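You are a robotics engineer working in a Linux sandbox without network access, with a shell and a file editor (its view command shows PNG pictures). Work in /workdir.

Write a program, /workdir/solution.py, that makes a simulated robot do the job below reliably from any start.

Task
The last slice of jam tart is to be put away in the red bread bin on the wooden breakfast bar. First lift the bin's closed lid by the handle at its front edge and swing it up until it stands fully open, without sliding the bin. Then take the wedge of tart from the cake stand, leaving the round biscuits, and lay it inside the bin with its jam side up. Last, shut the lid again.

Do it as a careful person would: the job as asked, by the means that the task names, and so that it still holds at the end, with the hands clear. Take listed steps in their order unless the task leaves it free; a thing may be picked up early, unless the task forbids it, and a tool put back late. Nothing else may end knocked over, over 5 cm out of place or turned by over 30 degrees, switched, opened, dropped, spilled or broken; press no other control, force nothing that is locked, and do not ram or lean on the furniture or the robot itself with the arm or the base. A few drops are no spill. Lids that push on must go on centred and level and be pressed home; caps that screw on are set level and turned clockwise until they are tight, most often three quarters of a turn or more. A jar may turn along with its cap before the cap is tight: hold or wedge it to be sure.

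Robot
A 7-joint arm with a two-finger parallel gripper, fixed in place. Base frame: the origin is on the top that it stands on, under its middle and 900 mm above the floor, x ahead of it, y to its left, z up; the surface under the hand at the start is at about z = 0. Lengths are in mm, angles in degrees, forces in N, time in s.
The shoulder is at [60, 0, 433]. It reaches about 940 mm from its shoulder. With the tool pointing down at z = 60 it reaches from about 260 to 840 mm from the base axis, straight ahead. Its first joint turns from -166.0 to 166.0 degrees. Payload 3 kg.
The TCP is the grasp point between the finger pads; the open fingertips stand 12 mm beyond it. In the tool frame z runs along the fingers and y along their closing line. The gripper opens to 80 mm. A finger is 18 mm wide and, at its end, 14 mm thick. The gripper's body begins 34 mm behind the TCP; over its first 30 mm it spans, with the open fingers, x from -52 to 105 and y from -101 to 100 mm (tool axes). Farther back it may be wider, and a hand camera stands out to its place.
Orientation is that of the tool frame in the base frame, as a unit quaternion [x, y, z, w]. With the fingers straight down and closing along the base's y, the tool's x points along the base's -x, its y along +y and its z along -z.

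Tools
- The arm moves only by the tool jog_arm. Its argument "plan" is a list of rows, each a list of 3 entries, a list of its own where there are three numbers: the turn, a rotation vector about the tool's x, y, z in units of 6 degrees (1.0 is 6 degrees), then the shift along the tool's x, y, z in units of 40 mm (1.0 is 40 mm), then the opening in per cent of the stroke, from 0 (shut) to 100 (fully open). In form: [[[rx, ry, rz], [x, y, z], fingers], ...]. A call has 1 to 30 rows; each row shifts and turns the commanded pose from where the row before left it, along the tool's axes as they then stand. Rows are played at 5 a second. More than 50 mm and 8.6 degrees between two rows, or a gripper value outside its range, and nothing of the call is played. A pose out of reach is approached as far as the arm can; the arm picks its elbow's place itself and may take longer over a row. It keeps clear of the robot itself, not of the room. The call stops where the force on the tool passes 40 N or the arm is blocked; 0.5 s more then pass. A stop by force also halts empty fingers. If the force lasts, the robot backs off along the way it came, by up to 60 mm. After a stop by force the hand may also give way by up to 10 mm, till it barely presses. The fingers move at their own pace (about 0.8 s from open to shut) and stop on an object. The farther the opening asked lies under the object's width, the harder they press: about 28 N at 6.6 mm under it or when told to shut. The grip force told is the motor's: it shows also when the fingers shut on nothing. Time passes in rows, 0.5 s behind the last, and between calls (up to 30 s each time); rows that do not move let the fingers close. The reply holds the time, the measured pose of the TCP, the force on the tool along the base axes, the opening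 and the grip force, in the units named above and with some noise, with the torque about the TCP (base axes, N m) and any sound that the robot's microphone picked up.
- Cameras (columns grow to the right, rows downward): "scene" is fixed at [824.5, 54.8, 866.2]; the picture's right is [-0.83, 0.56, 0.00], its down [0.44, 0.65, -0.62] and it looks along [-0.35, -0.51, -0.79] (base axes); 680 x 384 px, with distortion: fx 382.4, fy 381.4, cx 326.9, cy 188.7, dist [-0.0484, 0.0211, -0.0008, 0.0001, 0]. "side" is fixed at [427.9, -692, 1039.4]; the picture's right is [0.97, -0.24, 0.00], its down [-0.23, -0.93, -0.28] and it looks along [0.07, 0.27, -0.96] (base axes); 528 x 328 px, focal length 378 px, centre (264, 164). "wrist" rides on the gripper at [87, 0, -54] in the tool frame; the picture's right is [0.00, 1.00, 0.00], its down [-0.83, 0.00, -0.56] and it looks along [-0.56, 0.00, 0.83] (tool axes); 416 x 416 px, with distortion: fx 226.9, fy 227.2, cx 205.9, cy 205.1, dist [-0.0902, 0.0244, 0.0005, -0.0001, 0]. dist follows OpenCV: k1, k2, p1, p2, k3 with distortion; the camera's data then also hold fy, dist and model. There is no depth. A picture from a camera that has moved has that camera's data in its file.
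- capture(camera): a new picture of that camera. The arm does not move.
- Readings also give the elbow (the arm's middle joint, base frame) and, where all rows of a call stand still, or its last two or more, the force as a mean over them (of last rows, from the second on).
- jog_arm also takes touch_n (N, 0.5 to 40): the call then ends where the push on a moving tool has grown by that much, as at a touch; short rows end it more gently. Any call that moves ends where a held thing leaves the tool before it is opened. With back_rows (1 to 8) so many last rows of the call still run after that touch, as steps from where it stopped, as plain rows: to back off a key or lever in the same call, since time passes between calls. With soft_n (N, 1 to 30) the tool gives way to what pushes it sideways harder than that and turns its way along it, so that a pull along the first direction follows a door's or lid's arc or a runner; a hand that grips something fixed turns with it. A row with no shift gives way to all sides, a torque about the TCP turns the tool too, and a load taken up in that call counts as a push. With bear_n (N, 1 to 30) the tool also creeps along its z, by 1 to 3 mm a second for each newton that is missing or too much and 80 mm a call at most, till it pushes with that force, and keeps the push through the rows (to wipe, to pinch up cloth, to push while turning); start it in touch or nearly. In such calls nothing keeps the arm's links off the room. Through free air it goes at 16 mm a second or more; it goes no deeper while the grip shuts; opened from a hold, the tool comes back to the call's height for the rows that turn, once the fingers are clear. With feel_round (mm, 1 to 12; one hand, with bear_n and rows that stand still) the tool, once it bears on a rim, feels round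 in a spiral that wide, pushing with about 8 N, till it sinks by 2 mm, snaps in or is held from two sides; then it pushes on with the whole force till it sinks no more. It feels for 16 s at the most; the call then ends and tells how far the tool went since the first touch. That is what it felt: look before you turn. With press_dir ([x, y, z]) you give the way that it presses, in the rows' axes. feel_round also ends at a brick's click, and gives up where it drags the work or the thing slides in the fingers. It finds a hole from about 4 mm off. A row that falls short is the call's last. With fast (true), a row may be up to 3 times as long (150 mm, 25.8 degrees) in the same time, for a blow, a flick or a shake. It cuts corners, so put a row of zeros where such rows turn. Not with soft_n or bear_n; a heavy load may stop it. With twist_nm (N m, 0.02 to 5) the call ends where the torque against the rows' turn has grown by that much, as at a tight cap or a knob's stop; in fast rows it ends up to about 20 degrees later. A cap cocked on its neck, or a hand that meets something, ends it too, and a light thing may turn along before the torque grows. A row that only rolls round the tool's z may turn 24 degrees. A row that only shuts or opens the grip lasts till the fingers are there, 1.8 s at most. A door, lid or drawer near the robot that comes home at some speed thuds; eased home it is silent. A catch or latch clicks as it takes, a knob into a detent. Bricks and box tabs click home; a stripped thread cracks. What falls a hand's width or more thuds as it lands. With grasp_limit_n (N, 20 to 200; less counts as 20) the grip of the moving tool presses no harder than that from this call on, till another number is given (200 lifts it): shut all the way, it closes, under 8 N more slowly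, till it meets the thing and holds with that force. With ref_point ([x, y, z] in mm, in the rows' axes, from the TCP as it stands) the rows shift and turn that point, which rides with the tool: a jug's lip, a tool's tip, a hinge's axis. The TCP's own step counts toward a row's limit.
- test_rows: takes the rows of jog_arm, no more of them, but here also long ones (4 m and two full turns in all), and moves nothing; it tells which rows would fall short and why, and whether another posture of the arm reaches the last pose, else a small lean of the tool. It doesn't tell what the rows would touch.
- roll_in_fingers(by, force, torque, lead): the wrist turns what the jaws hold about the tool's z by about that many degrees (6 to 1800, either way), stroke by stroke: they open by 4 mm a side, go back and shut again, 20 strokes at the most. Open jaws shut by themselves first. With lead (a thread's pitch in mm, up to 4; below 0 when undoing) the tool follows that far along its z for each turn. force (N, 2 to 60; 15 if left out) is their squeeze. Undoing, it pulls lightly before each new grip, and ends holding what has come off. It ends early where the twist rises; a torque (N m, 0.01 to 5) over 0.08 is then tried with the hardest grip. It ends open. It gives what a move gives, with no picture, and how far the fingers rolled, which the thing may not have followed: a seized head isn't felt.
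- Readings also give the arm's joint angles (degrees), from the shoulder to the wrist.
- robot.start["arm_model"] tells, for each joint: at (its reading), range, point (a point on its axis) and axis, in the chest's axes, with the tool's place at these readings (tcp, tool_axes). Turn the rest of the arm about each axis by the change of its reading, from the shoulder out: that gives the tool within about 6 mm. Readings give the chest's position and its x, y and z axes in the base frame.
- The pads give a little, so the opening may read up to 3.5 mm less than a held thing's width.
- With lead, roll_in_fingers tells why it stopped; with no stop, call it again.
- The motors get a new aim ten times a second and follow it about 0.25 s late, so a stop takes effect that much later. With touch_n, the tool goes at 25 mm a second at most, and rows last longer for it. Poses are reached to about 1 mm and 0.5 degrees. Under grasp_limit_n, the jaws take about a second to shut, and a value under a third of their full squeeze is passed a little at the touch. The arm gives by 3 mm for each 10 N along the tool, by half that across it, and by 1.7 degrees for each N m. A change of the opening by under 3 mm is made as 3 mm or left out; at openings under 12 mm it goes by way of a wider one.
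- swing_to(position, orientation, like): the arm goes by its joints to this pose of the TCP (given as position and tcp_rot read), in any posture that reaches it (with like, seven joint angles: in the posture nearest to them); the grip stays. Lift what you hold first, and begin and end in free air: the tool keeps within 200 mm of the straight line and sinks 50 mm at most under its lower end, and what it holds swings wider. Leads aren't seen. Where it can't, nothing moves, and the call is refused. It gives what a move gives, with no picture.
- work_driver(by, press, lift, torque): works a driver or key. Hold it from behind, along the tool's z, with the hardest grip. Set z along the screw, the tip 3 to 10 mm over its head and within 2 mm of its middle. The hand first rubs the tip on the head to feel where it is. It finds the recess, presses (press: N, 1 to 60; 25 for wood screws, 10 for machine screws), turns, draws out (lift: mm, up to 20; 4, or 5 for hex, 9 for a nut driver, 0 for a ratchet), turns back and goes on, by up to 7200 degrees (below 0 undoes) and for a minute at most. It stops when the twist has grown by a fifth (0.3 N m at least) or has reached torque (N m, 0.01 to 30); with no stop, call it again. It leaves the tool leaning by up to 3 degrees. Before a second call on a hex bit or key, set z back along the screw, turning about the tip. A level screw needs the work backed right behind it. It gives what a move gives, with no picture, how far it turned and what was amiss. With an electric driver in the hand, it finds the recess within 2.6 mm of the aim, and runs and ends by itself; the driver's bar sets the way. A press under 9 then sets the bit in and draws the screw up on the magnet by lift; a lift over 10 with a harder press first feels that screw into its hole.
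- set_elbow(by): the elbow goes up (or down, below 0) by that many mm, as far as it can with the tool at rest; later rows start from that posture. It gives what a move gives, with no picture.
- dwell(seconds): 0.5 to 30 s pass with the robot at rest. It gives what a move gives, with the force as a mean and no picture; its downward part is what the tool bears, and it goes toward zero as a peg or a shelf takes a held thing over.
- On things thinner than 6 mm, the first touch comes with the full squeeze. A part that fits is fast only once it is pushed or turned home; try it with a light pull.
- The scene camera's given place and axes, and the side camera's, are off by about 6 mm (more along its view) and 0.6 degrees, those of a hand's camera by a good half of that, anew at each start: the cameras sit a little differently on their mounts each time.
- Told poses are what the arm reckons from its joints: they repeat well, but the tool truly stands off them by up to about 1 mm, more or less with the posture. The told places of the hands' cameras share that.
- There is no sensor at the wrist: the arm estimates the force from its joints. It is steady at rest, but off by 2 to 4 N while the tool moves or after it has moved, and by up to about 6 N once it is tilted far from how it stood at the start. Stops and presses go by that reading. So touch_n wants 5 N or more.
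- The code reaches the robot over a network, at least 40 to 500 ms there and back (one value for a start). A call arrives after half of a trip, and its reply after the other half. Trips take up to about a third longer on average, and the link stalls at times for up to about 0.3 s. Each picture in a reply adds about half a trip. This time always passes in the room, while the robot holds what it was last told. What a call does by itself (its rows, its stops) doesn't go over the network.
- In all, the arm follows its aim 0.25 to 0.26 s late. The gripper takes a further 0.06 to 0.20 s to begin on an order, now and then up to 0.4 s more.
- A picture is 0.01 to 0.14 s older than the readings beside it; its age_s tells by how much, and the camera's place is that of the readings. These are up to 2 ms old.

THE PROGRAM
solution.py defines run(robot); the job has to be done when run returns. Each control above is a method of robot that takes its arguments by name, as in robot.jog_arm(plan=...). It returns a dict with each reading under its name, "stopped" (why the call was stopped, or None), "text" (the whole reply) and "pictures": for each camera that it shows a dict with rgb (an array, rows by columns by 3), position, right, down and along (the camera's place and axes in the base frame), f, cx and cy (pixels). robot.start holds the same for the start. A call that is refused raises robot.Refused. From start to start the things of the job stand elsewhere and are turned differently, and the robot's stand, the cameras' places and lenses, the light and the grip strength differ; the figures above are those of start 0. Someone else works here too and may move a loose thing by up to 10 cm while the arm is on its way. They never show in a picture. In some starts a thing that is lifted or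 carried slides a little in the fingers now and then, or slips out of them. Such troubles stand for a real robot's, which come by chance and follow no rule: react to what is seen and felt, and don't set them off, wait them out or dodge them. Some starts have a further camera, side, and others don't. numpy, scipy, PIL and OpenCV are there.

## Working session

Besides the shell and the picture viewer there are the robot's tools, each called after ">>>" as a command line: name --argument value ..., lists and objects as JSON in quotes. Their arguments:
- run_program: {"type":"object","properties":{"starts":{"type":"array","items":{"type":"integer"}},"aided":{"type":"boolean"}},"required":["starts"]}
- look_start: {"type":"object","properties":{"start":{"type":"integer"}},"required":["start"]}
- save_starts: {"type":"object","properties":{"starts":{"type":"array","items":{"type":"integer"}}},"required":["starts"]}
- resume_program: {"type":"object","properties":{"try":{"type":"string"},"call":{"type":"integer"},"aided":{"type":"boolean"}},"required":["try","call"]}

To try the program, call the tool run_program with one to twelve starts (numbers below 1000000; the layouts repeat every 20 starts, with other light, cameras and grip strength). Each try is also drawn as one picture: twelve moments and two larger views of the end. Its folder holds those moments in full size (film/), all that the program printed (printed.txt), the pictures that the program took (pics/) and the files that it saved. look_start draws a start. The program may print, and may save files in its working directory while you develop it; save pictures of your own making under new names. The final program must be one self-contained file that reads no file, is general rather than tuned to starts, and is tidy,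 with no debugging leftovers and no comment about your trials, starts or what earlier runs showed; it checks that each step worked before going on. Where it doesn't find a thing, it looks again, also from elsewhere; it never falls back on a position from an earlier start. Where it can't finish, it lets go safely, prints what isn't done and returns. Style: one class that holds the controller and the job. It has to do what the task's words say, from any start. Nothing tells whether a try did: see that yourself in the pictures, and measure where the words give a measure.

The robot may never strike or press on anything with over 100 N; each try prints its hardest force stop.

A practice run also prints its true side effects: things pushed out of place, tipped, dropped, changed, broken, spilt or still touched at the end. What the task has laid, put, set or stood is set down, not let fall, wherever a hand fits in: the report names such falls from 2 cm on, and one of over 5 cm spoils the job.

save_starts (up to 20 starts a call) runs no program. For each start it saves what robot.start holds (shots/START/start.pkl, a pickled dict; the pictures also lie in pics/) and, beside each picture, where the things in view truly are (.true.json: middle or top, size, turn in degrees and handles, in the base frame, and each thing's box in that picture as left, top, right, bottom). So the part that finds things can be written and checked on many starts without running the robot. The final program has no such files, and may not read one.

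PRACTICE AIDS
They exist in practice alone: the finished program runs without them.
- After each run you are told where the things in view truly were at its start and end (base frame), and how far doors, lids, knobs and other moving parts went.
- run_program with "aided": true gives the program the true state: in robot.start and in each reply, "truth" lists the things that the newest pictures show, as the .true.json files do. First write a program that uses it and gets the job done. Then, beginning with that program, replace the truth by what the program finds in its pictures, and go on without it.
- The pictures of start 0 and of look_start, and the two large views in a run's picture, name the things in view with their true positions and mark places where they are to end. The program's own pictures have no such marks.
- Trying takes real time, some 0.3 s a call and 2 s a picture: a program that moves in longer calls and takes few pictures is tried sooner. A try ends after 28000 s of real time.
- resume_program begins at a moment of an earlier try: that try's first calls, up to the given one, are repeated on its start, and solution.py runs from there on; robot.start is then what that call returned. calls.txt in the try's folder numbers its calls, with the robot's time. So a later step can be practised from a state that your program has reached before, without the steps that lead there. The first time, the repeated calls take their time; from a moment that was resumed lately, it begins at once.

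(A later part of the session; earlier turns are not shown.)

```bash
cd /workdir; cat src/a2_see.py
```

```text
# ---------------------------------------------------------------- pictures

def view_of(picture):
    """A picture without its distortion, with the camera's lens and given pose."""
    lens = np.array([[picture["f"], 0, picture["cx"]], [0, picture.get("fy", picture["f"]), picture["cy"]], [0, 0, 1]])
    rgb = cv2.undistort(np.asarray(picture["rgb"], np.float32), lens, np.array(picture.get("dist", [0] * 5), float))
    axes = Rotation.from_matrix(np.array([picture[name] for name in ("right", "down", "along")]).T).as_matrix()
    red, green, blue = np.moveaxis(cv2.GaussianBlur(rgb, (0, 0), 0.6), -1, 0)
    return dict(lens=lens, eye=pose(picture["position"], axes), clear=np.ones(red.shape, np.uint8),
                light=(red + green + blue) / 765,
                red=(red - 2 * green + blue) / (red + 60),
                yellow=(np.minimum(green, red) - blue) / 100,
                tint=(np.minimum(green, red) - blue) / (green + 40))


def pixels(view, points):
    """Where points in the camera's axes show."""
    return (points @ view["lens"][:2].T) / np.maximum(points[..., 2:], 1e-3)


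def rays(view, spots):
    return np.concatenate([spots, np.ones_like(spots[..., :1])], axis=-1) @ np.linalg.inv(view["lens"]).T


def sample(image, spots):
    """The image's values at the spots; 0 outside it."""
    return ndimage.map_coordinates(image, [spots[..., 1], spots[..., 0]], order=1)


def nudge(six):
    """A pose from a shift and a rotation vector in degrees."""
    return pose(six[:3], Rotation.from_rotvec(six[3:], degrees=True).as_matrix())


def along_edges(edges, spacing):
    """Points along straight edges, short of their ends, and the edges' directions there."""
    starts, ends = edges[:, 0], edges[:, 1]
    lengths = np.linalg.norm(ends - starts, axis=1)
    counts = np.ceil(lengths / spacing).astype(int)
    which = np.repeat(np.arange(len(starts)), counts)
    shares = (np.concatenate([np.arange(count) for count in counts]) + 0.5) / counts[which]
    return starts[which] + shares[:, None] * (ends - starts)[which], ((ends - starts) / lengths[:, None])[which]


def across(view, seen, points, directions):
    """Where edge points of a thing at the pose `seen` show, and the unit steps to the edges' left."""
    spots = pixels(view, apply(seen, points))
    ahead = pixels(view, apply(seen, points + 0.1 * directions)) - spots
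    return spots, ahead[:, ::-1] * (1, -1) / (np.linalg.norm(ahead, axis=1, keepdims=True) + 1e-12)


def find_edges(image, spots, normals, reach):
    """Looks along each normal for the image's steepest rise. Returns how far off and how steep it is."""
    steps = np.arange(-reach - 1, reach + 1.01, 0.5)
    lines = spots[:, None] + steps[:, None] * normals[:, None]
    aside = normals[:, None, ::-1] * (1, -1)
    profile = np.mean([sample(image, lines + shift * aside) for shift in (-1, 0, 1)], axis=0)
    rise = (profile[:, 4:] - profile[:, :-4]) / 2
    peaks = rise[:, 1:-1] * (rise[:, 1:-1] >= np.maximum(rise[:, :-2], rise[:, 2:]))
    best = np.argmax(peaks * (1 - 0.4 * (steps[3:-3] / reach) ** 2), axis=1)
    before, peak, after = np.take_along_axis(rise, best[:, None] + (0, 1, 2), axis=1).T
    refined = np.clip(0.25 * (after - before) / np.maximum(2 * peak - before - after, 1e-6), -0.25, 0.25)
    return steps[3:-3][best] + refined, peaks[np.arange(len(best)), best]


def fit_edges(views, channel, edges, seen, spread, reaches):
    """Fits a thing's edges to the views. `seen(values, view)` is its pose in the camera's axes, and
    `edges(view, pose)` gives its edge points and directions, with the channel higher on their left.
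    The values start from 0 and are expected within `spread`.
    Returns the values and the share of the edge points that were found where they then lie."""
    values, share = np.zeros(len(spread)), 0.0
    for reach in reaches:
        found = []
        for view in views:
            points, directions = edges(view, seen(values, view))
            spots, normals = across(view, seen(values, view), points, directions)
            off, steep = find_edges(view[channel], spots, normals, reach)
            found.append((view, points, normals, spots + off[:, None] * normals, steep))

        def misses(trial):
            return np.concatenate([((pixels(view, apply(seen(trial, view), points)) - spots) * normals).sum(-1)
                                   for view, points, normals, spots, _ in found])

        steep = np.concatenate([entry[-1] for entry in found])
        if len(steep) < 20:
            return values, 0.0
        trust = np.clip(steep / FAINT_EDGE - 0.5, 0, 1)
        slopes = np.stack([misses(values + step) - misses(values) for step in 0.01 * np.diag(spread)], 1) / 0.01
        for width in np.geomspace(reach, max(reach / 5, 0.6), 5):
            miss = misses(values)
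            weighted = slopes.T * trust / (1 + (miss / width) ** 2) ** 2
            values = values - spread * np.linalg.solve(weighted @ slopes + np.eye(len(spread)),
                                                       weighted @ miss + values / spread)
        share = np.mean((np.abs(misses(values)) < 0.6 * reach) & (steep > FAINT_EDGE))
    return values, share


# ---------------------------------------------------------------- models made of convex solids

def solid(points, shade):
    """A convex solid that shows with `shade` (1 or 0) in the channel that its thing is fitted in."""
    points = np.asarray(points, float)
    hull = ConvexHull(points)
    own, other = np.repeat(hull.equations, 3, axis=0), hull.equations[hull.neighbors.ravel()]
    ends = hull.simplices[:, [[1, 2], [0, 2], [0, 1]]].reshape(-1, 2)
    return dict(planes=np.unique(hull.equations.round(6), axis=0), edges=points[ends], own=own, other=other,
                shade=shade)


def prism(profile, axis, low, high, shade):
    return solid([np.insert(np.array(point, float), axis, level) for point in profile for level in (low, high)], shade)


def cast(model, eye, ways):
    """How many times its way each ray goes till it meets the model, and the shade there (0 if it misses)."""
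    nearest, shade = np.full(len(ways), np.inf), np.zeros(len(ways))
    for part in model:
        rate = ways @ part["planes"][:, :3].T
        reach = -(part["planes"] @ np.append(eye, 1)) / np.where(rate == 0, 1e-9, rate)
        enter, leave = np.where(rate < 0, reach, 0).max(axis=1), np.where(rate < 0, np.inf, reach).min(axis=1)
        hit = (enter < leave) & (enter < nearest)
        nearest[hit], shade[hit] = enter[hit], part["shade"]
    return nearest, shade


def shades(model, view, seen, spots):
    return cast(model, local(seen, (0, 0, 0)), rays(view, spots) @ seen[:3, :3])[1]


def outline(model, spacing, view, seen):
    """Points on the model's edges where its shade changes in the view, with the higher shade to their left."""
    eye = local(seen, (0, 0, 0))
    edges = np.vstack([part["edges"][(part["own"] @ np.append(eye, 1) > 0) & (part["other"] @ np.append(eye, 1) <= 0)]
                       for part in model])
    points, directions = along_edges(edges, spacing)
    spots, normals = across(view, seen, points, directions)
    keep = (sample(view["clear"], spots) > 0) & (cast(model, eye, points - eye)[0] > 0.99)
    points, directions, spots, normals = points[keep], directions[keep], spots[keep], normals[keep]
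    near, far = [shades(model, view, seen, spots + gap * normals) - shades(model, view, seen, spots - gap * normals)
                 for gap in (0.1, 1.5)]
    keep = (near != 0) & (near == far)
    return points[keep], (directions * near[:, None])[keep]


def fit_model(views, channel, models, spacing, guess, spread, reaches):
    """The pose near the guess at which the model for each view fits best, and the share of its edges found."""
    model_in = {id(view): model for view, model in zip(views, models)}
    values, share = fit_edges(views, channel, lambda view, seen: outline(model_in[id(view)], spacing, view, seen),
                              lambda values, view: np.linalg.inv(view["eye"]) @ guess @ nudge(values),
                              np.array(spread, float), reaches)
    return guess @ nudge(values), share


def ground_plan(view, channel, centre, half, cell):
    """A channel redrawn from above on the level of `centre`: the map (NaN where unseen) and its cells' places."""
    steps = np.arange(-half, half + cell / 2, cell)
    places = centre + np.stack([*np.meshgrid(steps, steps), np.zeros((len(steps), len(steps)))], axis=-1)
    spots = pixels(view, local(view["eye"], places))
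    return np.where(sample(view["clear"], spots) > 0, sample(view[channel], spots), np.nan), places


def on_level(view, spot, z):
    """The place at height z that shows at a spot."""
    way = view["eye"][:3, :3] @ rays(view, np.asarray(spot, float))
    return view["eye"][:3, 3] + way * (z - view["eye"][2, 3]) / min(way[2], -1e-3)


# ---------------------------------------------------------------- the hand in its own camera

def pad_edges(gap):
    """Points and directions on the borders of both dark pads, in the tool frame."""
    edges = PAD_EDGES + (0, gap / 2, 0)
    return along_edges(np.vstack([edges, edges[:, ::-1] * (1, -1, 1)]), 1.2)


def mask_hand(view, seen, gap):
    """Marks what the hand, at the pose `seen` in the camera's axes, hides in the view."""
    for part, side in itertools.product(FINGER_PARTS, (1, -1)):
        corners = pixels(view, apply(seen, (part + (0, gap / 2, 0)) * (1, side, 1)))
        cv2.fillConvexPoly(view["clear"], cv2.convexHull(corners.round().astype(np.int32)), 0)
    view["clear"][int(pixels(view, apply(seen, PALM_EDGE))[1]):] = 0
    view["clear"] = cv2.erode(view["clear"], np.ones((5, 5)), borderValue=0)


# ---------------------------------------------------------------- finding the bin

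def arc(radius, first, last, count):
    angles = np.radians(np.linspace(first, last, count))
    return list(zip(radius * np.cos(angles), HINGE_Z + radius * np.sin(angles)))


def bin_model(lid):
    """The bin's red sheets and black side walls. The shiny handle only hides what is behind it."""
    back, top = BIN_BACK + 0.6, HINGE_Z + BIN_RADIUS
    wall = arc(BIN_RADIUS, 0, 90, 13) + [(BIN_BACK, top), (BIN_BACK, BAR_Z), (BIN_RADIUS, BAR_Z)]
    sheets = [itertools.product((back, LID_RADIUS - 2), (BAR_Z + 1, HINGE_Z)),
              itertools.product((back, back + 4), (HINGE_Z, top - 2.3)),
              itertools.product((back, 0), (top - 5, top - 2.3)),
              arc(LID_RADIUS, lid - 1.5, 90, 3 + int((90 - lid) / 7)) + arc(LID_RADIUS - 3, lid - 1.5, 90, 2)]
    middle = HANDLE_ANGLE + lid
    handle = arc(LID_RADIUS, middle - 2.5, middle + 2.5, 2) + arc(HANDLE_RADIUS + 7, middle - 2, middle + 2, 2)
    return ([prism(wall, 1, side * BIN_INNER_HALF, side * BIN_HALF, 0) for side in (1, -1)]
            + [prism(sheet, 1, -BIN_INNER_HALF, BIN_INNER_HALF, 1) for sheet in sheets]
            + [prism(handle, 1, -HANDLE_HALF - 3, HANDLE_HALF + 3, np.nan)])


def upright(frame, z):
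    return flat_pose(frame[0, 3], frame[1, 3], z, yaw_of(frame))


def red_patches(view):
    """The red patches of about the bin's size within the arm's reach, each as a mask and a place."""
    for darkest in (0.22, 0.1):
        red = ((view["red"] > 0.25) & (view["light"] > darkest)).astype(np.uint8)
        _, labels, stats, middles = cv2.connectedComponentsWithStats(
            cv2.morphologyEx(red, cv2.MORPH_CLOSE, np.ones((5, 5))))
        for label in 1 + np.argsort(-stats[1:, cv2.CC_STAT_AREA])[:3]:
            middle = on_level(view, middles[label], 140.0)
            size = np.sqrt(stats[label, cv2.CC_STAT_AREA]) * local(view["eye"], middle)[2] / view["lens"][0, 0]
            if 150 < size < 500 and np.hypot(*middle[:2]) < 1200:
                yield (labels == label).astype(np.float32), middle


def spot_bin(view, lid):
    """Looks anywhere in a view for the bin, with its front to the robot. Returns (share of edges found, pose)."""
    model, best = bin_model(lid), (0.0, None)
    for mask, middle in red_patches(view):
        patch = dict(view, red=cv2.GaussianBlur(mask, (0, 0), 1.5))
        for yaw in np.degrees(np.arctan2(-middle[1], -middle[0])) + np.arange(-60, 61, 20):
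            guess = flat_pose(*middle[:2], 0, yaw) @ pose((-60, 0, 0))
            guess, _ = fit_model([patch], "red", [model], 20, guess, (80, 80, 0.1, 0.01, 0.01, 20), (40, 30, 20, 10))
            guess, share = fit_model([view], "red", [model], 12, guess, (20, 20, 4, 0.3, 0.3, 5), (6, 4, 2))
            if share > best[0] and local(guess, (0, 0, 0))[0] > BIN_RADIUS:
                best = (share, upright(guess, 0))
        if best[0] > 0.9:
            break
    return best


def lid_angle(view, frame, expected):
    """The lid's angle, from where its handle and lettering break the red; None if they don't show."""
    angles = np.arange(-3, LID_OPEN + 3.1, 0.5)

    def dip(radius, angle, clear_of, along):
        turns = np.radians(angles[:, None] + angle + clear_of * np.array([-1, -0.4, -0.2, 0, 0.2, 0.4, 1]))[..., None]
        points = np.broadcast_arrays(radius * np.cos(turns), along, HINGE_Z + radius * np.sin(turns))
        spots = pixels(view, local(view["eye"], apply(frame, np.stack(points, axis=-1))))
        red, clear = sample(view["red"], spots), sample(view["clear"], spots).min(axis=1)
        return np.clip(((np.minimum(red[:, 0], red[:, -1]) - red[:, 1:-1].mean(axis=1)) * clear).mean(axis=1), 0, None)

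    def mark(radius, angle, clear_of, half):
        beside = np.outer((1, -1), np.linspace(half + 20, half + 45, 10)).ravel()
        return dip(radius, angle, clear_of, np.linspace(-half, half, 40)) - dip(radius, angle, clear_of, beside)

    score = (mark(HANDLE_RADIUS, HANDLE_ANGLE, 3.0, 42)
             + mark(LID_RADIUS, LETTERS_ANGLE, 6.0, 29) * (angles + LETTERS_ANGLE < 85))
    score[np.abs(angles - expected) < 5] *= 1.5
    return float(np.clip(angles[score.argmax()], 0, LID_OPEN)) if score.max() > 0.12 else None


# ---------------------------------------------------------------- finding the stand and the tart

def spot_stand(view, centre, half):
    """Looks around `centre` for the white plate with a green and a gold ring.
    Returns (share of the rings found, its middle)."""
    cell = 3.0
    colour, places = ground_plan(view, "tint", np.array([*centre[:2], STAND_Z]), half + STAND_RADIUS, cell)
    margin, score = int(STAND_RADIUS / cell), 0.0
    size = len(colour) - 2 * margin
    for angle in np.radians(np.arange(0, 360, 10)):
        offsets = np.outer([GREEN_RING - 9, GREEN_RING, GREEN_RING + 9, GOLD_RING - 12, GOLD_RING],
                           (np.sin(angle), np.cos(angle)))
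        inner, green, outer, brim, gold = [colour[row:row + size, column:column + size]
                                           for row, column in margin + np.round(offsets / cell).astype(int)]
        rings = np.minimum((green - np.maximum(inner, outer)) / 0.05, (gold - np.maximum(brim, outer)) / 0.1)
        score = score + np.clip(np.nan_to_num(rings), 0, 1) / 36
    row, column = np.unravel_index(score.argmax(), score.shape)
    return score[row, column], places[margin + row, margin + column]


def tart_models():
    """The slice by whether its jam is up: its base, jam, lattice and crust, or else only its base."""
    def rod(a, b, profile):
        side = np.cross(np.append(np.subtract(b, a), 0), UP)
        return solid([np.append(end, z) + sign * width / 2 * side / np.linalg.norm(side)
                      for end in (a, b) for width, z in profile for sign in (1, -1)], 1)

    base = np.array([(x, y, z) for inset, z in ((0, 0), (0, 13.6), (1.5, 15.3))
                     for x, y in ((inset - 52.4, 3.2 - inset / 2), (44.3 - inset, 28.9 - inset), (54.2 - inset, 3.9),
                                  (44.3 - inset, inset - 28.9), (inset - 52.4, inset / 2 - 3.2))])
    strip, crust = ((6.7, TART_TOP), (7.1, 17.5), (4.5, 19.8)), ((8, 10), (14.6, 15.7), (7.3, 21.6))
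    return {True: [solid(base, 1), prism([(-52.8, 0.4), (37, 21.3), (38.5, -22.3)], 2, 15.3, TART_TOP, 0),
                   rod((-34.3, 5), (39.1, 19.5), strip), rod((-4.3, -9.3), (11.4, 13.1), strip),
                   rod((44.9, -23.7), (49.3, 4.6), crust), rod((49.3, 3), (41.5, 25.4), crust)],
            False: [solid(base * (1, -1, -1) + TART_THICK * UP, 1)]}


TART_MODELS = tart_models()


def tart_plan():
    """A grid on the tart's top, and which of its points lie on pastry, on jam and just outside the slice."""
    steps = np.arange(-68, 68.1, TART_CELL)
    grid = np.stack([*np.meshgrid(steps, steps), np.full((len(steps), len(steps)), TART_TOP)], axis=-1)
    reach, shade = [image.reshape(grid.shape[:2])
                    for image in cast(TART_MODELS[True], 1e4 * UP, grid.reshape(-1, 3) - 1e4 * UP)]
    body = np.isfinite(reach)
    return grid, [shade == 1, body & (shade == 0), ndimage.binary_dilation(body, iterations=4) & ~body]


TART_GRID, TART_PARTS = tart_plan()


def tart_guesses(view, z):
    """The likeliest ways for a tart to lie at about height z in the view, each as (jam up, pose)."""
    colour, places = ground_plan(view, "yellow", on_level(view, view["lens"][:2, 2], z + TART_TOP), 300, TART_CELL)
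    if not np.isfinite(colour).any():
        return []
    colour = np.nan_to_num(colour, nan=np.nanmedian(colour)).astype(np.float32)
    yaws, guesses = np.arange(0, 360, 7.5), []
    for jam_up, weights in ((True, (1, -0.7, -0.3)), (False, (0.6, 0.4, -1))):
        pattern = sum(weight * part / part.sum() for weight, part in zip(weights, TART_PARTS)).astype(np.float32)
        scores = np.stack([cv2.filter2D(colour, -1, ndimage.rotate(pattern, -yaw, reshape=False, order=1))
                           for yaw in yaws])
        peaks = np.argwhere(scores == ndimage.maximum_filter(scores, (5, 9, 9), mode=("wrap", "nearest", "nearest")))
        peaks = peaks[np.argsort(-scores[tuple(peaks.T)])[:3]]
        guesses += [(jam_up, flat_pose(*places[row, column, :2], z, yaws[k])) for k, row, column in peaks]
    return guesses


def fit_tart(views, jam_up, guess, spread):
    """The tart's pose near a guess, and the share of its edges that were found."""
    closeness = max(1.0, 0.7 * views[0]["lens"][0, 0] / apart(views[0]["eye"], guess)[0])
    return fit_model(views, "yellow", [TART_MODELS[jam_up]] * len(views), 2.5, guess, spread,
                     closeness * np.array([8, 5, 3, 2]))


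def has_tart_colours(view, jam_up, frame):
    """Whether the view shows a tart's colours at that pose: jam within pastry, or plain pastry that stands out."""
    spots = pixels(view, local(view["eye"], apply(frame, TART_GRID)))
    colour, clear = sample(view["yellow"], spots), sample(view["clear"], spots) > 0
    eye = local(frame, view["eye"][:3, 3])
    if min(clear[part].mean() for part in TART_PARTS) < 0.5 or np.linalg.norm(eye) > 520:
        return False
    beside = np.isinf(cast(TART_MODELS[jam_up], eye, TART_GRID.reshape(-1, 3) - eye)[0]).reshape(clear.shape)
    pastry, jam = [np.median(colour[part & clear]) for part in TART_PARTS[:2]]
    around = colour[TART_PARTS[2] & clear & beside] < 0.8 * pastry
    return pastry > 0.2 and (jam < 0.7 * pastry if jam_up else jam > 0.8 * pastry and around.sum() > 0.9 * len(around))


def tart_matches(view, jam_up, frames):
    """How well the view agrees (up to 1) with a tart at each of these poses, which lie close together."""
    spots = 5.0 * np.argwhere(view["clear"][::5, ::5])[:, ::-1]
    ways = rays(view, spots) @ view["eye"][:3, :3].T
    reach, shade = np.stack([cast(TART_MODELS[jam_up], local(frame, view["eye"][:3, 3]), ways @ frame[:3, :3])
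                             for frame in frames], axis=1)
    near = np.isfinite(reach).any(axis=0)
    rows = np.vstack([np.clip(sample(view["tint"] - view["red"] / 2, spots[near]), 0, 0.25), shade[:, near]])
    rows -= rows.mean(axis=1, keepdims=True)
    rows /= np.linalg.norm(rows, axis=1, keepdims=True) + 1e-9
    return rows[1:] @ rows[0]
```

```bash
cd /workdir; cat src/b_ctl.py src/c_plan.py
```

```text
class TartJob:
    """The robot's controller and the job."""

    def __init__(self, robot):
        self.robot = robot
        self.chain = arm_chain(robot.start["arm_model"], np.array(robot.start["chest position"]))
        self.note(robot.start)
        self.opening = 80.0
        self.cameras = list(robot.start["pictures"])
        self.camera = np.linalg.inv(self.tool) @ view_of(robot.start["pictures"]["wrist"])["eye"]
        self.mount = np.eye(4)      # from the hand camera's given pose to its true one
        self.pad_views, self.pad_scores = [], 0.0
        self.bin, self.bin_views, self.lid = None, [], 0.0
        self.stand = None
        self.tart, self.jam_up = None, True
        self.balance, self.squash = BALANCE, SQUASH
        self.ground = BAR_Z

    # ------------------------------------------------------------ moving

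    def note(self, reply):
        """Takes in the readings of a reply."""
        self.tool = pose(reply["position"], Rotation.from_quat(reply["tcp_rot"]).as_matrix())
        self.aim = self.tool
        self.q = np.radians(reply["joint angles"])
        self.gap, self.squeeze = reply["finger_gap"], reply["finger_force"]
        self.force = np.array(reply.get("mean force", reply["ft_force"]), float)
        self.stopped = reply.get("stopped")

    def row(self, a, b):
        move = np.linalg.inv(a) @ b
        spin = Rotation.from_matrix(move[:3, :3]).as_rotvec(degrees=True)
        return [(spin / 6).tolist(), (move[:3, 3] / 40).tolist(), float(np.clip(self.opening / 0.8, 0, 100))]

    def glide(self, goals, step=30.0, spin=6.0, held=False, **how):
        """Moves the tool through the poses by rows of at most `step` and `spin`. False if it was stopped.
        While the hand is `held` by something, the rows go on from the last aim, not from the reading."""
        poses = [self.aim if held else self.tool]
        for goal in goals:
            distance, angle = apart(poses[-1], goal)
            poses += between(poses[-1], goal, int(np.ceil(max(distance / step, angle / spin, 1e-6))))
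        if "touch_n" in how and not held:
            poses += poses[-1:] * 2     # such a call returns at once, so let the arm catch up in it
        for first in range(1, len(poses), 30):
            part = [self.aim if held else self.tool] + poses[first:first + 30]
            self.note(self.robot.jog_arm(plan=[self.row(a, b) for a, b in zip(part, part[1:])], **how))
            if self.stopped:
                return False
            self.aim = part[-1]
        distance, angle = apart(self.tool, poses[-1])
        return distance < 12 and angle < 4

    def remaining(self, goals):
        """The goals that still lie ahead after a stop on the way through them."""
        nearest = int(np.argmin([apart(self.tool, goal)[0] for goal in goals]))
        if nearest + 1 < len(goals):
            nearest += apart(self.tool, goals[nearest + 1])[0] <= apart(goals[nearest], goals[nearest + 1])[0]
        return goals[nearest:]

    def feel(self, goals, step, touch, held=False):
        """Moves gently through the poses. A touch is tried again; False if the tool then gets no farther."""
        for attempt in range(6):
            before = self.tool
            if self.glide(goals, step=step, held=held, touch_n=touch):
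                return True
            if apart(self.tool, goals[-1])[0] < 0.7:
                return True
            if attempt and apart(self.tool, before)[0] < 2.5:
                break
            goals = self.remaining(goals)
        return False

    def fingers(self, opening):
        """Opens or shuts the fingers with the arm at rest."""
        aim, self.opening = self.aim, opening
        self.note(self.robot.jog_arm(plan=[self.row(aim, aim)]))
        if not self.stopped:
            self.aim = aim

    def wait(self, seconds):
        aim = self.aim
        self.note(self.robot.dwell(seconds=seconds))
        self.aim = aim

    def swing(self, goal):
        """Goes by the joints to a posture. False if there is no clear way or the arm didn't get there."""
        marks = self.transit(goal, hollow=self.lid > LID_OPEN - 5)
        if marks is None:
            return False
        for a, b in zip(marks, marks[1:]):
            for q in np.linspace(a, b, 1 + int(np.ceil(np.abs(b - a).max() / np.radians(50))))[1:]:
                tool = forward(self.chain, q[None])[0][0]
                try:
                    self.note(self.robot.swing_to(position=tool[:3, 3].tolist(), like=np.degrees(q).tolist(),
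                                                  orientation=Rotation.from_matrix(tool[:3, :3]).as_quat().tolist()))
                except self.robot.Refused:
                    return False
                if self.stopped:
                    return False
        return True

    def in_reach(self, goals):
        """Asks the robot whether it can take the tool through these poses from where it is."""
        poses = [self.tool] + list(goals)
        reply = self.robot.test_rows(plan=[self.row(a, b) for a, b in zip(poses, poses[1:])])
        return "every row is in reach" in reply["text"]

    def take_up(self, options, hollow=False):
        """Goes to the start of the best option that the arm can follow to its end, and returns its choice."""
        tried = []
        for choice, postures in self.rank(options, hollow):
            if any(np.abs(postures[0] - q).max() < 0.3 for q in tried):
                continue
            tried.append(postures[0])
            path = forward(self.chain, postures)[0]
            if self.swing(postures[0]) and (len(path) == 1 or self.in_reach(path[1:])):
                return choice
            if len(tried) == 6:
                break
        return None

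    # ------------------------------------------------------------ planning

    def room(self, points, hollow):
        """Distance from each point to the nearest thing. Unknown things are under CLUTTER_Z or over LAMP_Z."""
        rooms = [robot_distance(points, self.chain), LAMP_Z - points[..., 2]]
        if self.bin is None:
            rooms.append(points[..., 2] - CLUTTER_Z)
        else:
            at_bin = local(self.bin, points)
            rooms += [bin_distance(at_bin, hollow),
                      points[..., 2] - np.interp(at_bin[..., 0], (340, 560), (self.ground, CLUTTER_Z))]
            if self.stand is not None:
                beyond = np.abs(at_bin[..., 1]) - abs(local(self.bin, self.stand)[1]) - STAND_RADIUS
                rooms.append(points[..., 2] - np.interp(beyond, (0, 80), (self.ground, BAR_CLUTTER_Z)))
        if self.stand is not None:
            rooms.append(stand_distance(points, self.stand, STAND_Z + 22))
        return np.min(rooms, axis=0)

    def hand_room(self, tools, hollow):
        return (self.room(carried(tools, HAND_BALLS[:, :3]), hollow) - HAND_BALLS[:, 3]).min(-1)

    def posture_cost(self, q, hollow):
        """Cost of each posture for the arm's nearness to things, to itself and to its joints' stops."""
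        tool, points, _, links = forward(self.chain, q)
        centres, radii = arm_balls(self.chain, links)
        room = (self.room(centres, hollow) - radii).min(-1)
        to_upper_arm = rod_distance(carried(tool, HAND_BALLS[:, :3]), points[:, :1], points[:, 2:3]).min(-1) - 80
        low, high = np.degrees(self.chain["limits"])
        low[3], high[5] = 28.0, 140.0       # short of the stretched elbow and of the folded wrist
        play = np.minimum(np.degrees(q) - low, high - np.degrees(q)).min(-1)
        return shortfall(np.minimum(room, to_upper_arm), 35.0) + shortfall(play, 20.0)

    def seeds(self, goals):
        """Postures to start the search for each goal from: the present one and five swings of the elbow."""
        wrist = goals[:, :3, 3] - 207 * goals[:, :3, 2] - self.chain["points"][0]
        bearing = np.arctan2(wrist[:, 1], wrist[:, 0])
        seeds = [np.tile(self.q, (len(goals), 1))]
        for swing in (0, -35, 35, -75, 75):
            q = np.tile(np.radians([swing, 20, -swing, 110, 0, 50, 0]), (len(goals), 1))
            q[:, 0] += bearing
            roll = forward(self.chain, q)[0][:, :3, :3].transpose(0, 2, 1) @ goals[:, :3, :3]
            roll = np.arctan2(roll[:, 1, 0] - roll[:, 0, 1], roll[:, 0, 0] + roll[:, 1, 1])
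            middle = self.chain["limits"][:, 6].mean()
            q[:, 6] = middle + np.radians(wrap(np.degrees(roll - middle)))
            seeds.append(np.clip(q, *self.chain["limits"]))
        return np.stack(seeds, 1)

    def rank(self, options, hollow=False, from_here=False):
        """Sorts options, each (choice, cost, tool path), by how well the arm can follow their paths.
        Returns the feasible ones as (choice, postures along the path), best first."""
        if not options:
            return []
        paths = np.array([option[2] for option in options])
        cost = np.array([option[1] for option in options]) + shortfall(self.hand_room(paths, hollow).min(-1), 14.0)
        which = np.argsort(cost)[:400]
        seeds = self.seeds(paths[which, 0])[:, :1 if from_here else None]
        which = np.repeat(which, seeds.shape[1])
        q, miss = inverse(self.chain, seeds.reshape(-1, 7), paths[which, 0], 20)
        cost = cost[which] + 0.25 * np.abs(q - self.q).sum(-1) + 1000 * (miss > 1)
        postures, worst = q[:, None], self.posture_cost(q, hollow)
        for step in range(1, paths.shape[1]):
            alive = cost + worst < 1000
            which, cost, worst, postures = which[alive], cost[alive], worst[alive], postures[alive]
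            if not len(which):
                return []
            q, miss = inverse(self.chain, postures[:, -1], paths[which, step], 4)
            leap = np.clip(np.abs(q - postures[:, -1]).max(-1) - 0.45, 0, None)
            worst = np.maximum(worst, self.posture_cost(q, hollow) + 20 * leap + 1000 * (miss > 1.5))
            postures = np.concatenate([postures, q[:, None]], axis=1)
        cost += worst
        return [(options[which[i]][0], postures[i]) for i in np.argsort(cost) if cost[i] < 1000]

    def lid_options(self, start, end):
        """Ways to hold the handle while the lid goes from one angle to another."""
        options = []
        for hold in itertools.product((1, -1), (44, 49, 54), (48, 56, 68, 82), (0, -12, 12, -24, 24, -36, 36),
                                      (0, -25, 25)):
            _, slope_shut, slope_open, slant, along = hold
            arc = [self.bin @ handle_grip(hold, lid) for lid in np.linspace(start, end, 7)]
            path = [backed(arc[0], 130), backed(arc[0], 60)] + arc + [backed(arc[-1], 45), backed(arc[-1], 90)]
            cost = (slant / 20) ** 2 + abs(along) / 50 + abs(slope_open - slope_shut) / 60
            options.append((hold, cost, path))
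        return options

    def carry_path(self, tart, grip, route):
        """The tool's way with the tart from where it lies to the bin's floor. A route is: how far the
        tart is turned, how deep in the bin it is laid, and how it passes the bin's side wall."""
        spin, depth, out, height, early = route
        x, y, z = local(self.bin, tart[:3, 3])
        if abs(y) > BIN_INNER_HALF:
            side = np.clip(y, -BIN_HALF - 25, BIN_HALF + 25)
            corners = [(out, side, height, early), (0.75 * out + 30, side / 4, max(1.35 * height - 95, CARRY_Z), 1)]
        else:
            out = max(x, min(80 + 2 * abs(spin), 190))
            corners = [(out, 0.7 * y, CARRY_Z, 0), (out, 0, CARRY_Z, 1)]
        marks = np.array([(x, y, max(z + 20, HINGE_Z + 16), 0), *corners, (min(out, depth + 50), 0, CARRY_Z, 1),
                          (depth, 0, HINGE_Z + 14, 1), (depth, 0, HINGE_Z, 1)])
        marks = np.vstack([marks[:1]] + [np.linspace(a, b, count + 1)[1:]
                                         for a, b, count in zip(marks, marks[1:], (5, 4, 3, 2, 1))])
        return [tart @ grip] + [flat_pose(*apply(self.bin, mark[:3]), yaw_of(tart) + spin * mark[3]) @ grip
                                for mark in marks]

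    def over(self, tool, height):
        """A pose on the way down to a grip on the tart. In the bin, that way comes in under the roof."""
        inside = self.support(tool[:3, 3]) == HINGE_Z
        return shifted(tool, height * UP + inside * max(height - 23, 0) * self.bin[:3, 0])

    def carry_options(self, tart, places):
        """Ways to take the tart and to lay it in the bin at one of the places."""
        grips = [(cost, tart_grip(flip, lean, self.balance)) for cost, flip, lean in TART_GRIPS]
        options = []
        for (cost, heading, depth), (toll, *passing) in itertools.product(places, PASSES):
            route = (wrap(yaw_of(self.bin) + heading - yaw_of(tart)), depth, *passing)
            way = np.array(self.carry_path(tart, np.eye(4), route))
            body = carried(way[2:], TART_OUTLINE)
            at_bin = local(self.bin, body)
            room = min(bin_distance(at_bin, True).min(), stand_distance(body, self.stand, STAND_Z + 8).min())
            cost += toll + shortfall(room, 12.0) + abs(route[0]) / 150 + depth / 25
            for grip_cost, grip in grips if cost < 1000 else ():
                path = list(way @ grip)
                path = [self.over(path[0], 85)] + path + self.way_out(path)
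                options.append(((grip, route), cost + grip_cost, path))
        return options

    def turn_options(self, tart):
        """The two ways round to turn over a tart that lies at this pose."""
        grip, options = tart_grip(1, TURN_LEAN, TURN_PINCH), []
        for way in (1, -1):
            path = list(tart @ turn_path(grip, way))
            options.append(((grip, way), 0.0, [self.over(path[0], 85), *path, backed(path[-1], 70)]))
        return options

    def turning_places(self):
        """Places at which the arm can turn the tart over and, as a last resort, one to take a new grip at."""
        options = [(heading, abs(heading) / 30, path) for heading in range(-45, 46, 15)
                   for _, _, path in self.turn_options(self.bin @ flat_pose(TURN_DEPTH, 0, HINGE_Z, heading))]
        headings = dict.fromkeys(heading for heading, _ in self.rank(options, hollow=True))
        return [(2 * order, heading, TURN_DEPTH) for order, heading in enumerate(headings)] + [(40, 180, 115)]

    @staticmethod
    def way_out(path):
        """The open hand's way back from the end of a carry, over the tart."""
        return [shifted(path[-1], 20 * UP), shifted(path[-4], 10 * UP), shifted(path[-7], 15 * UP)]

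    def view_options(self, target, distance, facing=None):
        """Poses from which the hand's camera sees the target above the fingers, best along `facing`."""
        options = []
        for yaw, tilt, reach in itertools.product(range(0, 360, 30), (-20, 0, 15, 30), (1.0, 0.85, 1.2)):
            axes = turn(UP, yaw) @ turn((0, -1, 0), tilt) @ np.diag([-1.0, 1, -1])
            sight = axes @ (-0.34, 0, 0.94)
            tool = pose(target - reach * distance * sight - axes @ self.camera[:3, 3], axes)
            cost = 5 * abs(reach - 1) + 4 * np.linalg.norm(sight - (-UP if facing is None else facing))
            options.append((tool, cost + shortfall(self.hand_room(tool, False), 80.0), [tool]))
        return options

    def transit(self, goal, hollow):
        """Postures that lead to the goal posture, clear of everything, or None."""
        ends = np.array([self.q, goal])
        vias = [ends]
        for rise in (70, 150, 260):
            tools = forward(self.chain, vias[-1])[0]
            spoke = (tools[:, :3, 3] - self.chain["points"][0]) * (1, 1, 0)
            tools[:, :3, 3] += 0.25 * spoke * (480 / np.linalg.norm(spoke, axis=1, keepdims=True) - 1) * (rise > 70)
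            tools[:, 2, 3] = forward(self.chain, ends)[0][:, 2, 3] + rise
            vias.append(inverse(self.chain, vias[-1], tools, 8)[0])
        best, best_cost = None, 1000.0
        for up, down in itertools.product(range(4), repeat=2):
            marks = [via[0] for via in vias[:up + 1]] + [via[1] for via in vias[down::-1]]
            q = np.vstack([np.linspace(a, b, 3 + int(np.abs(b - a).max() / 0.06)) for a, b in zip(marks, marks[1:])])
            tools = forward(self.chain, q)[0]
            tips = self.room(carried(tools, np.array([[0, -47.0, 3], [0, 47, 3]])), hollow).min(-1) - 12
            room = np.minimum(self.hand_room(tools, hollow), tips)
            off_ends = np.linalg.norm(tools[:, None, :3, 3] - tools[[0, -1], :3, 3], axis=-1).min(-1)
            wanted = np.minimum(max(min(room[0], room[-1]), 1.0) + 0.3 * off_ends, 60.0)
            cost = (shortfall(room, wanted) + self.posture_cost(q, hollow))[1:-1].max() + 0.6 * (up + down)
            if cost < best_cost:
                best, best_cost = marks, cost
        return best
```

```bash
cd /workdir; cat src/d_look.py src/e_job.py src/y_run.py
```

```text
    # ------------------------------------------------------------ looking

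    def look(self, camera="wrist"):
        """A new view. One from the hand is corrected for the camera's seat and has the fingers masked."""
        view = view_of(self.robot.capture(camera=camera)["pictures"][camera])
        if camera == "wrist":
            if len(self.pad_views) < 9 and self.squeeze < 0.5:
                self.calibrate(dict(lens=view["lens"], light=view["light"], gap=self.gap))
            view["hand"] = view["eye"] @ np.linalg.inv(self.camera)
            view["eye"] = view["eye"] @ self.mount
            mask_hand(view, np.linalg.inv(self.camera @ self.mount), self.gap)
        return view

    def calibrate(self, view):
        """Works out how the hand's camera sits on its mount from where the finger pads show."""
        seen, (points, directions) = np.linalg.inv(self.camera), pad_edges(view["gap"])
        normals = across(view, seen, points, directions)[1]
        spots = pixels(view, apply(seen, points) - MOUNT_SHIFTS[:, None])
        soft = cv2.GaussianBlur(view["light"], (0, 0), 1.5)
        self.pad_scores += (sample(soft, spots + 3 * normals) - sample(soft, spots - 3 * normals)).mean(axis=1)
        self.pad_views.append(view)
        rough = pose(MOUNT_SHIFTS[self.pad_scores.argmax()])
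        values, share = fit_edges(self.pad_views, "light", lambda view, _: pad_edges(view["gap"]),
                                  lambda values, _: np.linalg.inv(self.camera @ rough @ nudge(values)),
                                  np.array([6, 6, 6, 0.4, 0.4, 0.4]), (4, 2, 2))
        if share > 0.5:
            self.mount = rough @ nudge(values)

    def look_from_above(self, target, distance, facing=None):
        """Takes the open hand to where its camera sees the target. False if it can't get there."""
        if self.opening < 80:
            self.fingers(80)
        return self.take_up(self.view_options(target, distance, facing), hollow=self.lid_is(LID_OPEN, 5)) is not None

    def survey(self, with_stand):
        """Finds the bin roughly, and the stand if asked: with all cameras, from here and then from elsewhere."""
        bin_found, stand_found = False, not with_stand
        for bearing in (None, 0, 50, -50, 100, -100):
            if bearing is not None and not self.look_from_above(turn(UP, bearing) @ (600, 0, STAND_Z), 520):
                continue
            views = [self.look(camera) for camera in self.cameras]
            if not bin_found:
                share, frame = max((spot_bin(view, self.lid) for view in views), key=lambda find: find[0])
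                if share > 0.6:
                    self.bin, self.bin_views, bin_found = frame, [], True
            if not stand_found:
                share, middle = max((spot_stand(view, (150, 0), 950) for view in views), key=lambda find: find[0])
                if share > 0.25:
                    self.stand, stand_found = middle, True
            if bin_found and stand_found:
                return
        raise RuntimeError("the cake stand was not found" if bin_found else "the bread bin was not found")

    def see_bin(self, view):
        """Refines the bin's pose and the lid's angle by a view from the hand. False if it isn't as expected."""
        def fit(views, guess):
            return fit_model(views, "red", [view["model"] for view in views], 8, guess,
                             (15, 15, 0.3, 0.03, 0.03, 4), (16, 8, 4, 2))

        view["model"] = bin_model(self.lid)
        frame, share = fit([view], self.bin)
        lid = lid_angle(view, frame, self.lid)
        if lid is None:
            return False
        if self.lid_is(lid, 3):
            lid = self.lid
        else:
            view["model"] = bin_model(lid)
            frame, share = fit([view], self.bin)
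        if share < 0.5:
            return False
        unmoved = apart(frame, self.bin)[0] < 8
        self.bin_views = self.bin_views[-3:] * bool(unmoved) + [view]
        self.bin, self.lid = upright(fit(self.bin_views, frame)[0], 0), lid
        return True

    def study_bin(self):
        """Measures the bin and its lid from above, searching anew if need be. Returns the view."""
        for distance in (420, 500, 360):
            self.look_from_above(apply(self.bin, (70, 0, 130)), distance, -self.bin[:3, :3] @ (0.55, 0, 0.83))
            view = self.look()
            if self.see_bin(view):
                return view
            self.survey(with_stand=False)
        raise RuntimeError("the bread bin could not be measured")

    def lid_is(self, angle, within):
        return abs(self.lid - angle) <= within

    def support(self, place):
        """The height of what lies under a place: the stand's plate, the bin's floor or the bar."""
        x, y, _ = local(self.bin, place)
        if np.linalg.norm(place[:2] - self.stand[:2]) < STAND_RADIUS - 10 and place[2] > STAND_Z - 30:
            return STAND_Z
        return HINGE_Z if BIN_BACK < x < LID_RADIUS and abs(y) < BIN_INNER_HALF else BAR_Z

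    def see_tart(self, view):
        """Finds the tart and which side is up, where it was or anywhere in the view. False if it doesn't show."""
        def fit(jam_up, guess):
            frame, share = fit_tart([view], jam_up, guess, (8, 8, 0.5, 0.1, 0.1, 8))
            sure = share > 0.6 and has_tart_colours(view, jam_up, frame)
            return share * sure, jam_up, guess @ upright(np.linalg.inv(guess) @ frame, 0)

        finds = [(0.0, True, None) if self.tart is None else fit(self.jam_up, self.tart)]
        if finds[0][0] < 0.7:
            for jam_up, guess in tart_guesses(view, STAND_Z) + tart_guesses(view, BAR_Z):
                spot = pixels(view, local(view["eye"], apply(guess, TART_TOP * UP)))
                floor = max(self.support(on_level(view, spot, z + TART_TOP)) for z in (STAND_Z, HINGE_Z))
                for z in (floor, floor / 2, 0.0) if floor == BAR_Z else (floor,):
                    finds.append(fit(jam_up, flat_pose(*on_level(view, spot, z + TART_TOP)[:2], z, yaw_of(guess))))
        share, jam_up, frame = max(finds, key=lambda find: find[0])
        if share:
            self.tart, self.jam_up = frame, jam_up
        return share > 0

    def lies_on(self, floor):
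        return all(self.support(corner) == floor for corner in apply(self.tart, TART_OUTLINE))

    def measure_tart(self, view):
        """Looks at a tart that may lie aslant, or at any height, from two more sides. False if they disagree."""
        views = [view]
        for side in (0.45, -0.45):
            if self.look_from_above(self.tart[:3, 3], 220, -self.bin[:3, :3] @ (0.35, side, 0.82)):
                views.append(self.look())
        sight = self.tart[:3, 3] - view["eye"][:3, 3]
        frame, share = max((fit_tart(views, self.jam_up, shifted(self.tart, sight * rise / sight[2]), (8,) * 6)
                            for rise in (0, -12, 12)), key=lambda find: find[1])
        if share > 0.45:
            self.tart = frame
        return share > 0.45

    def find_tart(self):
        """Looks for the tart where it was last seen, then on the stand, in the bin and around them."""
        into_bin = -self.bin[:3, :3] @ (0.6, 0, 0.8)
        side = np.sign(local(self.bin, self.stand)[1])
        places = [(self.stand, None)] + [(apply(self.bin, place), into_bin) for place in (
            (90, 0, HINGE_Z), (230, side * 200, BAR_Z), (240, side * 420, BAR_Z), (200, -side * 150, BAR_Z))]
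        if self.tart is not None:
            places.insert(0, (self.tart[:3, 3], None if self.lies_on(STAND_Z) else into_bin))
        for distance in (320, 230):
            for place, facing in places:
                if self.look_from_above(place, distance, facing):
                    view = self.look()
                    share, middle = spot_stand(view, self.stand, 120)
                    if share > 0.4:
                        self.stand = middle
                    if self.see_tart(view) and (self.lies_on(STAND_Z) or self.lies_on(HINGE_Z)
                                                or self.measure_tart(view)):
                        return
        raise RuntimeError("the tart is nowhere to be seen")

    def see_held(self, taken):
        """How the tart, once at `taken` in the tool frame, sits between the fingers now: by how many degrees
        its crust has tipped down, how far its lowest point has sunk, and how well that matches the view."""
        view = self.look()
        level, tips = view["hand"] @ taken, np.arange(-32, 33, 4)
        frames = [level @ turned_about((BALANCE, 0, TART_THICK / 2), (0, 1, 0), tip) for tip in tips]
        matches = tart_matches(view, self.jam_up, frames)
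        best = np.argmax(matches - 0.001 * np.abs(tips))
        lowest = carried(np.array([level, frames[best]]), TART_OUTLINE)[..., 2].min(axis=1)
        return tips[best], max(lowest[0] - lowest[1], 0.0), matches[best]

    def tart_is_inside(self):
        """Whether the tart lies jam up on the bin's floor, clear of the lid's way."""
        front = local(self.bin, apply(self.tart, TART_OUTLINE))[:, 0].max()
        return self.jam_up and self.lies_on(HINGE_Z) and front < LID_RADIUS - 7

    # ------------------------------------------------------------ the lid

    def grasp_handle(self, hold):
        """Goes in from the stand-off, aiming anew by each picture, and shuts the fingers on the handle."""
        planned = self.bin @ handle_grip(hold, self.lid)
        self.opening = HANDLE_OPENING
        for back in (55, 0):
            if not self.see_bin(self.look()):
                return False
            grip = self.bin @ handle_grip(hold, self.lid)
            if apart(grip, planned)[0] > 25:
                return False
            if not (self.glide([backed(grip, back)]) if back else self.feel([grip], 5, 12)):
                return False
        self.wait(0.5)
        self.fingers(0)
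        self.wait(0.5)
        return self.has_handle()

    def has_handle(self):
        return 5 < self.gap < 13 and self.squeeze > 8

    def note_lid(self, hold):
        """Takes the lid's angle from where the fingers hold its handle."""
        x, _, z = local(self.bin, apply(self.tool, local(handle_grip(hold, 0), handle_point(0, hold[-1]))))
        self.lid = float(np.clip(np.degrees(np.arctan2(z - HINGE_Z, x)) - HANDLE_ANGLE, 0, LID_OPEN))

    def swing_lid(self, hold, end):
        """Leads the held lid round its hinge, slowly at the last, and eases it against its stop."""
        def grips(angles):
            return [self.bin @ handle_grip(hold, angle) for angle in angles]

        way = np.sign(end - self.lid)
        for short, slow in ((50, False), (30, False), (10, False), (2, True)):
            if way * (end - self.lid) > short + 1:
                goals = grips(np.linspace(self.lid, end - way * short, 9)[1:])
                arrived = self.feel(goals, 2.5, 10, held=True) if slow else self.glide(goals, held=True)
                self.note_lid(hold)
                if not arrived or not self.has_handle():
                    return
        for _ in range(4):
            before = self.tool
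            self.glide(grips([end + 1.5 * way]), step=0.6, held=True, touch_n=6)
            self.note_lid(hold)
            if apart(self.tool, before)[0] < 1 or not self.has_handle():
                return

    def move_lid(self, end):
        """Takes the lid by its handle to the angle `end`. False if it doesn't get there."""
        for _ in range(3):
            hold = self.take_up(self.lid_options(self.lid, end))
            if hold is not None:
                stand_off = self.tool
                try:
                    if self.grasp_handle(hold):
                        self.swing_lid(hold, end)
                        stand_off = backed(self.tool, 90)
                finally:
                    self.fingers(HANDLE_OPENING)
                    self.glide(between(self.tool, stand_off, 4)[:1], step=8)
                    self.glide([stand_off])
            if hold is None or not self.see_bin(self.look()):
                self.study_bin()
            if self.lid_is(end, 1.5):
                return True
            if end == 0 and self.lid_is(5, 4):
                break
        return False

    # ------------------------------------------------------------ the tart

    def reach_tart(self, grip):
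        """Lowers the open fingers round the tart, aiming anew by each picture. False if it isn't there."""
        planned, jam_up = self.tart, self.jam_up
        for height in (50, 23, 0):
            if not self.see_tart(self.look()) or self.jam_up != jam_up:
                return False
            if np.any(np.greater(apart(self.tart, planned), (15, 12))):
                return False
            goal = self.over(self.tart @ grip, height)
            arrived = self.glide([goal], step=12) if height else self.feel([goal], 3, 8)
            if not arrived and (height or apart(self.tool, goal)[0] > 6 or not self.glide([shifted(self.tool, 3 * UP)])):
                return False
        return self.see_held(np.linalg.inv(self.tool) @ self.tart)[2] > 0.25

    def pinch_tart(self, opening):
        """Shuts the fingers to the opening and lets them settle; if they hardly press, it tries a little deeper.
        False if nothing is held."""
        for _ in range(4):
            self.fingers(opening)
            forces = []
            while len(forces) < 5 or (max(forces[-5:]) > 3 and len(forces) < 16):
                self.wait(0.5)
                forces.append(self.squeeze)
            self.opening = self.gap - 0.3       # any other opening could set the jaws moving again
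            force = np.mean(forces[-5:])
            if force > 0.6 * PINCH_FORCE:
                return True
            opening -= (PINCH_FORCE - force) / TART_STIFFNESS
            self.fingers(self.opening + 4)
        return False

    def has_tart(self):
        """Whether the fingers still press on it. The grip is so light that one low reading tells nothing."""
        for _ in range(4):
            if self.squeeze > 0.35:
                return True
            self.wait(0.5)
        return False

    def move_held(self, goals, step, **how):
        """Carries the tart through the poses, going on after a light touch or a false alarm of its loss.
        False if it is lost or the hand gets no farther."""
        for _ in range(4):
            arrived = self.glide(goals, step=step, spin=3, **how)
            mild = any(words in (self.stopped or "") for words in ("held thing", "as was asked"))
            if not self.has_tart():
                return False
            if arrived or not mild:
                return arrived
            goals = self.remaining(goals)
        return False

    def take_tart(self, grip, pinch):
        """Goes down to the tart and pinches it at that x. Returns the tool's pose in its frame, or None."""
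        self.opening = tart_width(pinch) + 7
        if not self.reach_tart(grip):
            return None
        taken = np.linalg.inv(self.tart) @ self.tool
        return taken if self.pinch_tart(tart_width(pinch + taken[0, 3] - grip[0, 3]) - self.squash) else None

    def carry_tart(self, path):
        """Lifts the tart, carries it along the path and sets it down. If it hangs badly at first or the way
        is barred, it is put back. False if it doesn't get to the end."""
        taken, sag = np.linalg.inv(path[0]) @ self.tart, 0.0
        for first, last, step in ((1, 2, 4), (2, 7, 12), (7, 11, 12), (11, 16, 12)):
            going = self.move_held([shifted(goal, min(sag, 15) * UP) for goal in path[first:last]], step)
            self.tart = upright(self.tool @ taken, self.support(self.tool[:3, 3]))
            if going:
                tip, sag, _ = self.see_held(taken)
                if first == 1 and sag > 10:
                    self.balance = np.clip(self.balance + np.clip(tip / 6, -3, 3), BALANCE - 5, BALANCE + 5)
                    going = False
            if not going:
                self.squash = min(self.squash + 0.2, SQUASH + 0.4)
                if self.has_tart():
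                    self.move_held(self.remaining(path[::-1]), 4, touch_n=8)
                return False
        self.move_held(path[-1:], 2.5, touch_n=8)
        return True

    def move_tart(self, places):
        """Takes the tart from where it lies to one of the places in the bin. True if it was set down there."""
        choice = self.take_up(self.carry_options(self.tart, places), hollow=True)
        if choice is None:
            return False
        grip, route = choice
        taken = self.take_tart(grip, self.balance)
        path = None if taken is None else self.carry_path(self.tart, taken, route)
        laid = path is not None and self.carry_tart(path)
        self.fingers(tart_width(BALANCE) + 10)
        self.glide(self.way_out(path) if laid else [shifted(self.tool, 30 * UP)], step=12)
        return laid

    def turn_tart(self):
        """Turns the tart over where it lies. False if there is no room for that."""
        choice = self.take_up(self.turn_options(self.tart), hollow=True)
        if choice is None:
            return False
        grip, way = choice
        taken = self.take_tart(grip, TURN_PINCH)
        if taken is not None:
            self.glide(self.tart @ turn_path(taken, way)[1:], step=5, spin=5)
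        self.fingers(75)
        self.glide([backed(self.tool, 70)], step=10)
        return True

    def put_tart(self):
        """Brings the tart into the bin, jam up. Wherever it has fallen, it is taken up and set down anew."""
        laid = False
        for _ in range(12):
            self.find_tart()
            if laid and self.tart_is_inside():
                return
            self.ground = min(BAR_Z, self.tart[2, 3])
            if self.jam_up:
                laid = self.move_tart(PLACES)
            else:
                laid = False
                if self.support(self.tart[:3, 3]) != HINGE_Z or not self.turn_tart():
                    self.move_tart(self.turning_places())
        self.find_tart()
        if not self.tart_is_inside():
            raise RuntimeError("the tart could not be laid in with its jam side up")

    # ------------------------------------------------------------ the whole job

    def run(self):
        steps = ["open the lid", "lay the tart in the bin", "shut the lid"]
        done = 0
        try:
            self.survey(with_stand=True)
            self.study_bin()
            for _ in range(2):
                done = 0
                if not self.move_lid(LID_OPEN):
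                    raise RuntimeError("the lid does not stand fully open")
                done = 1
                self.put_tart()
                done = 2
                shut = self.move_lid(0.0)
                self.tart = None
                view = self.study_bin()
                if shut and self.lid_is(0, 1.5) and not self.see_tart(view):
                    print("Done: the tart lies in the bin and the lid is shut.")
                    return
            raise RuntimeError("the lid is not shut over the tart")
        except (RuntimeError, self.robot.Refused) as trouble:
            print(f"Not done: {', '.join(steps[done:])} ({trouble}).")


def run(robot):
    TartJob(robot).run()
```

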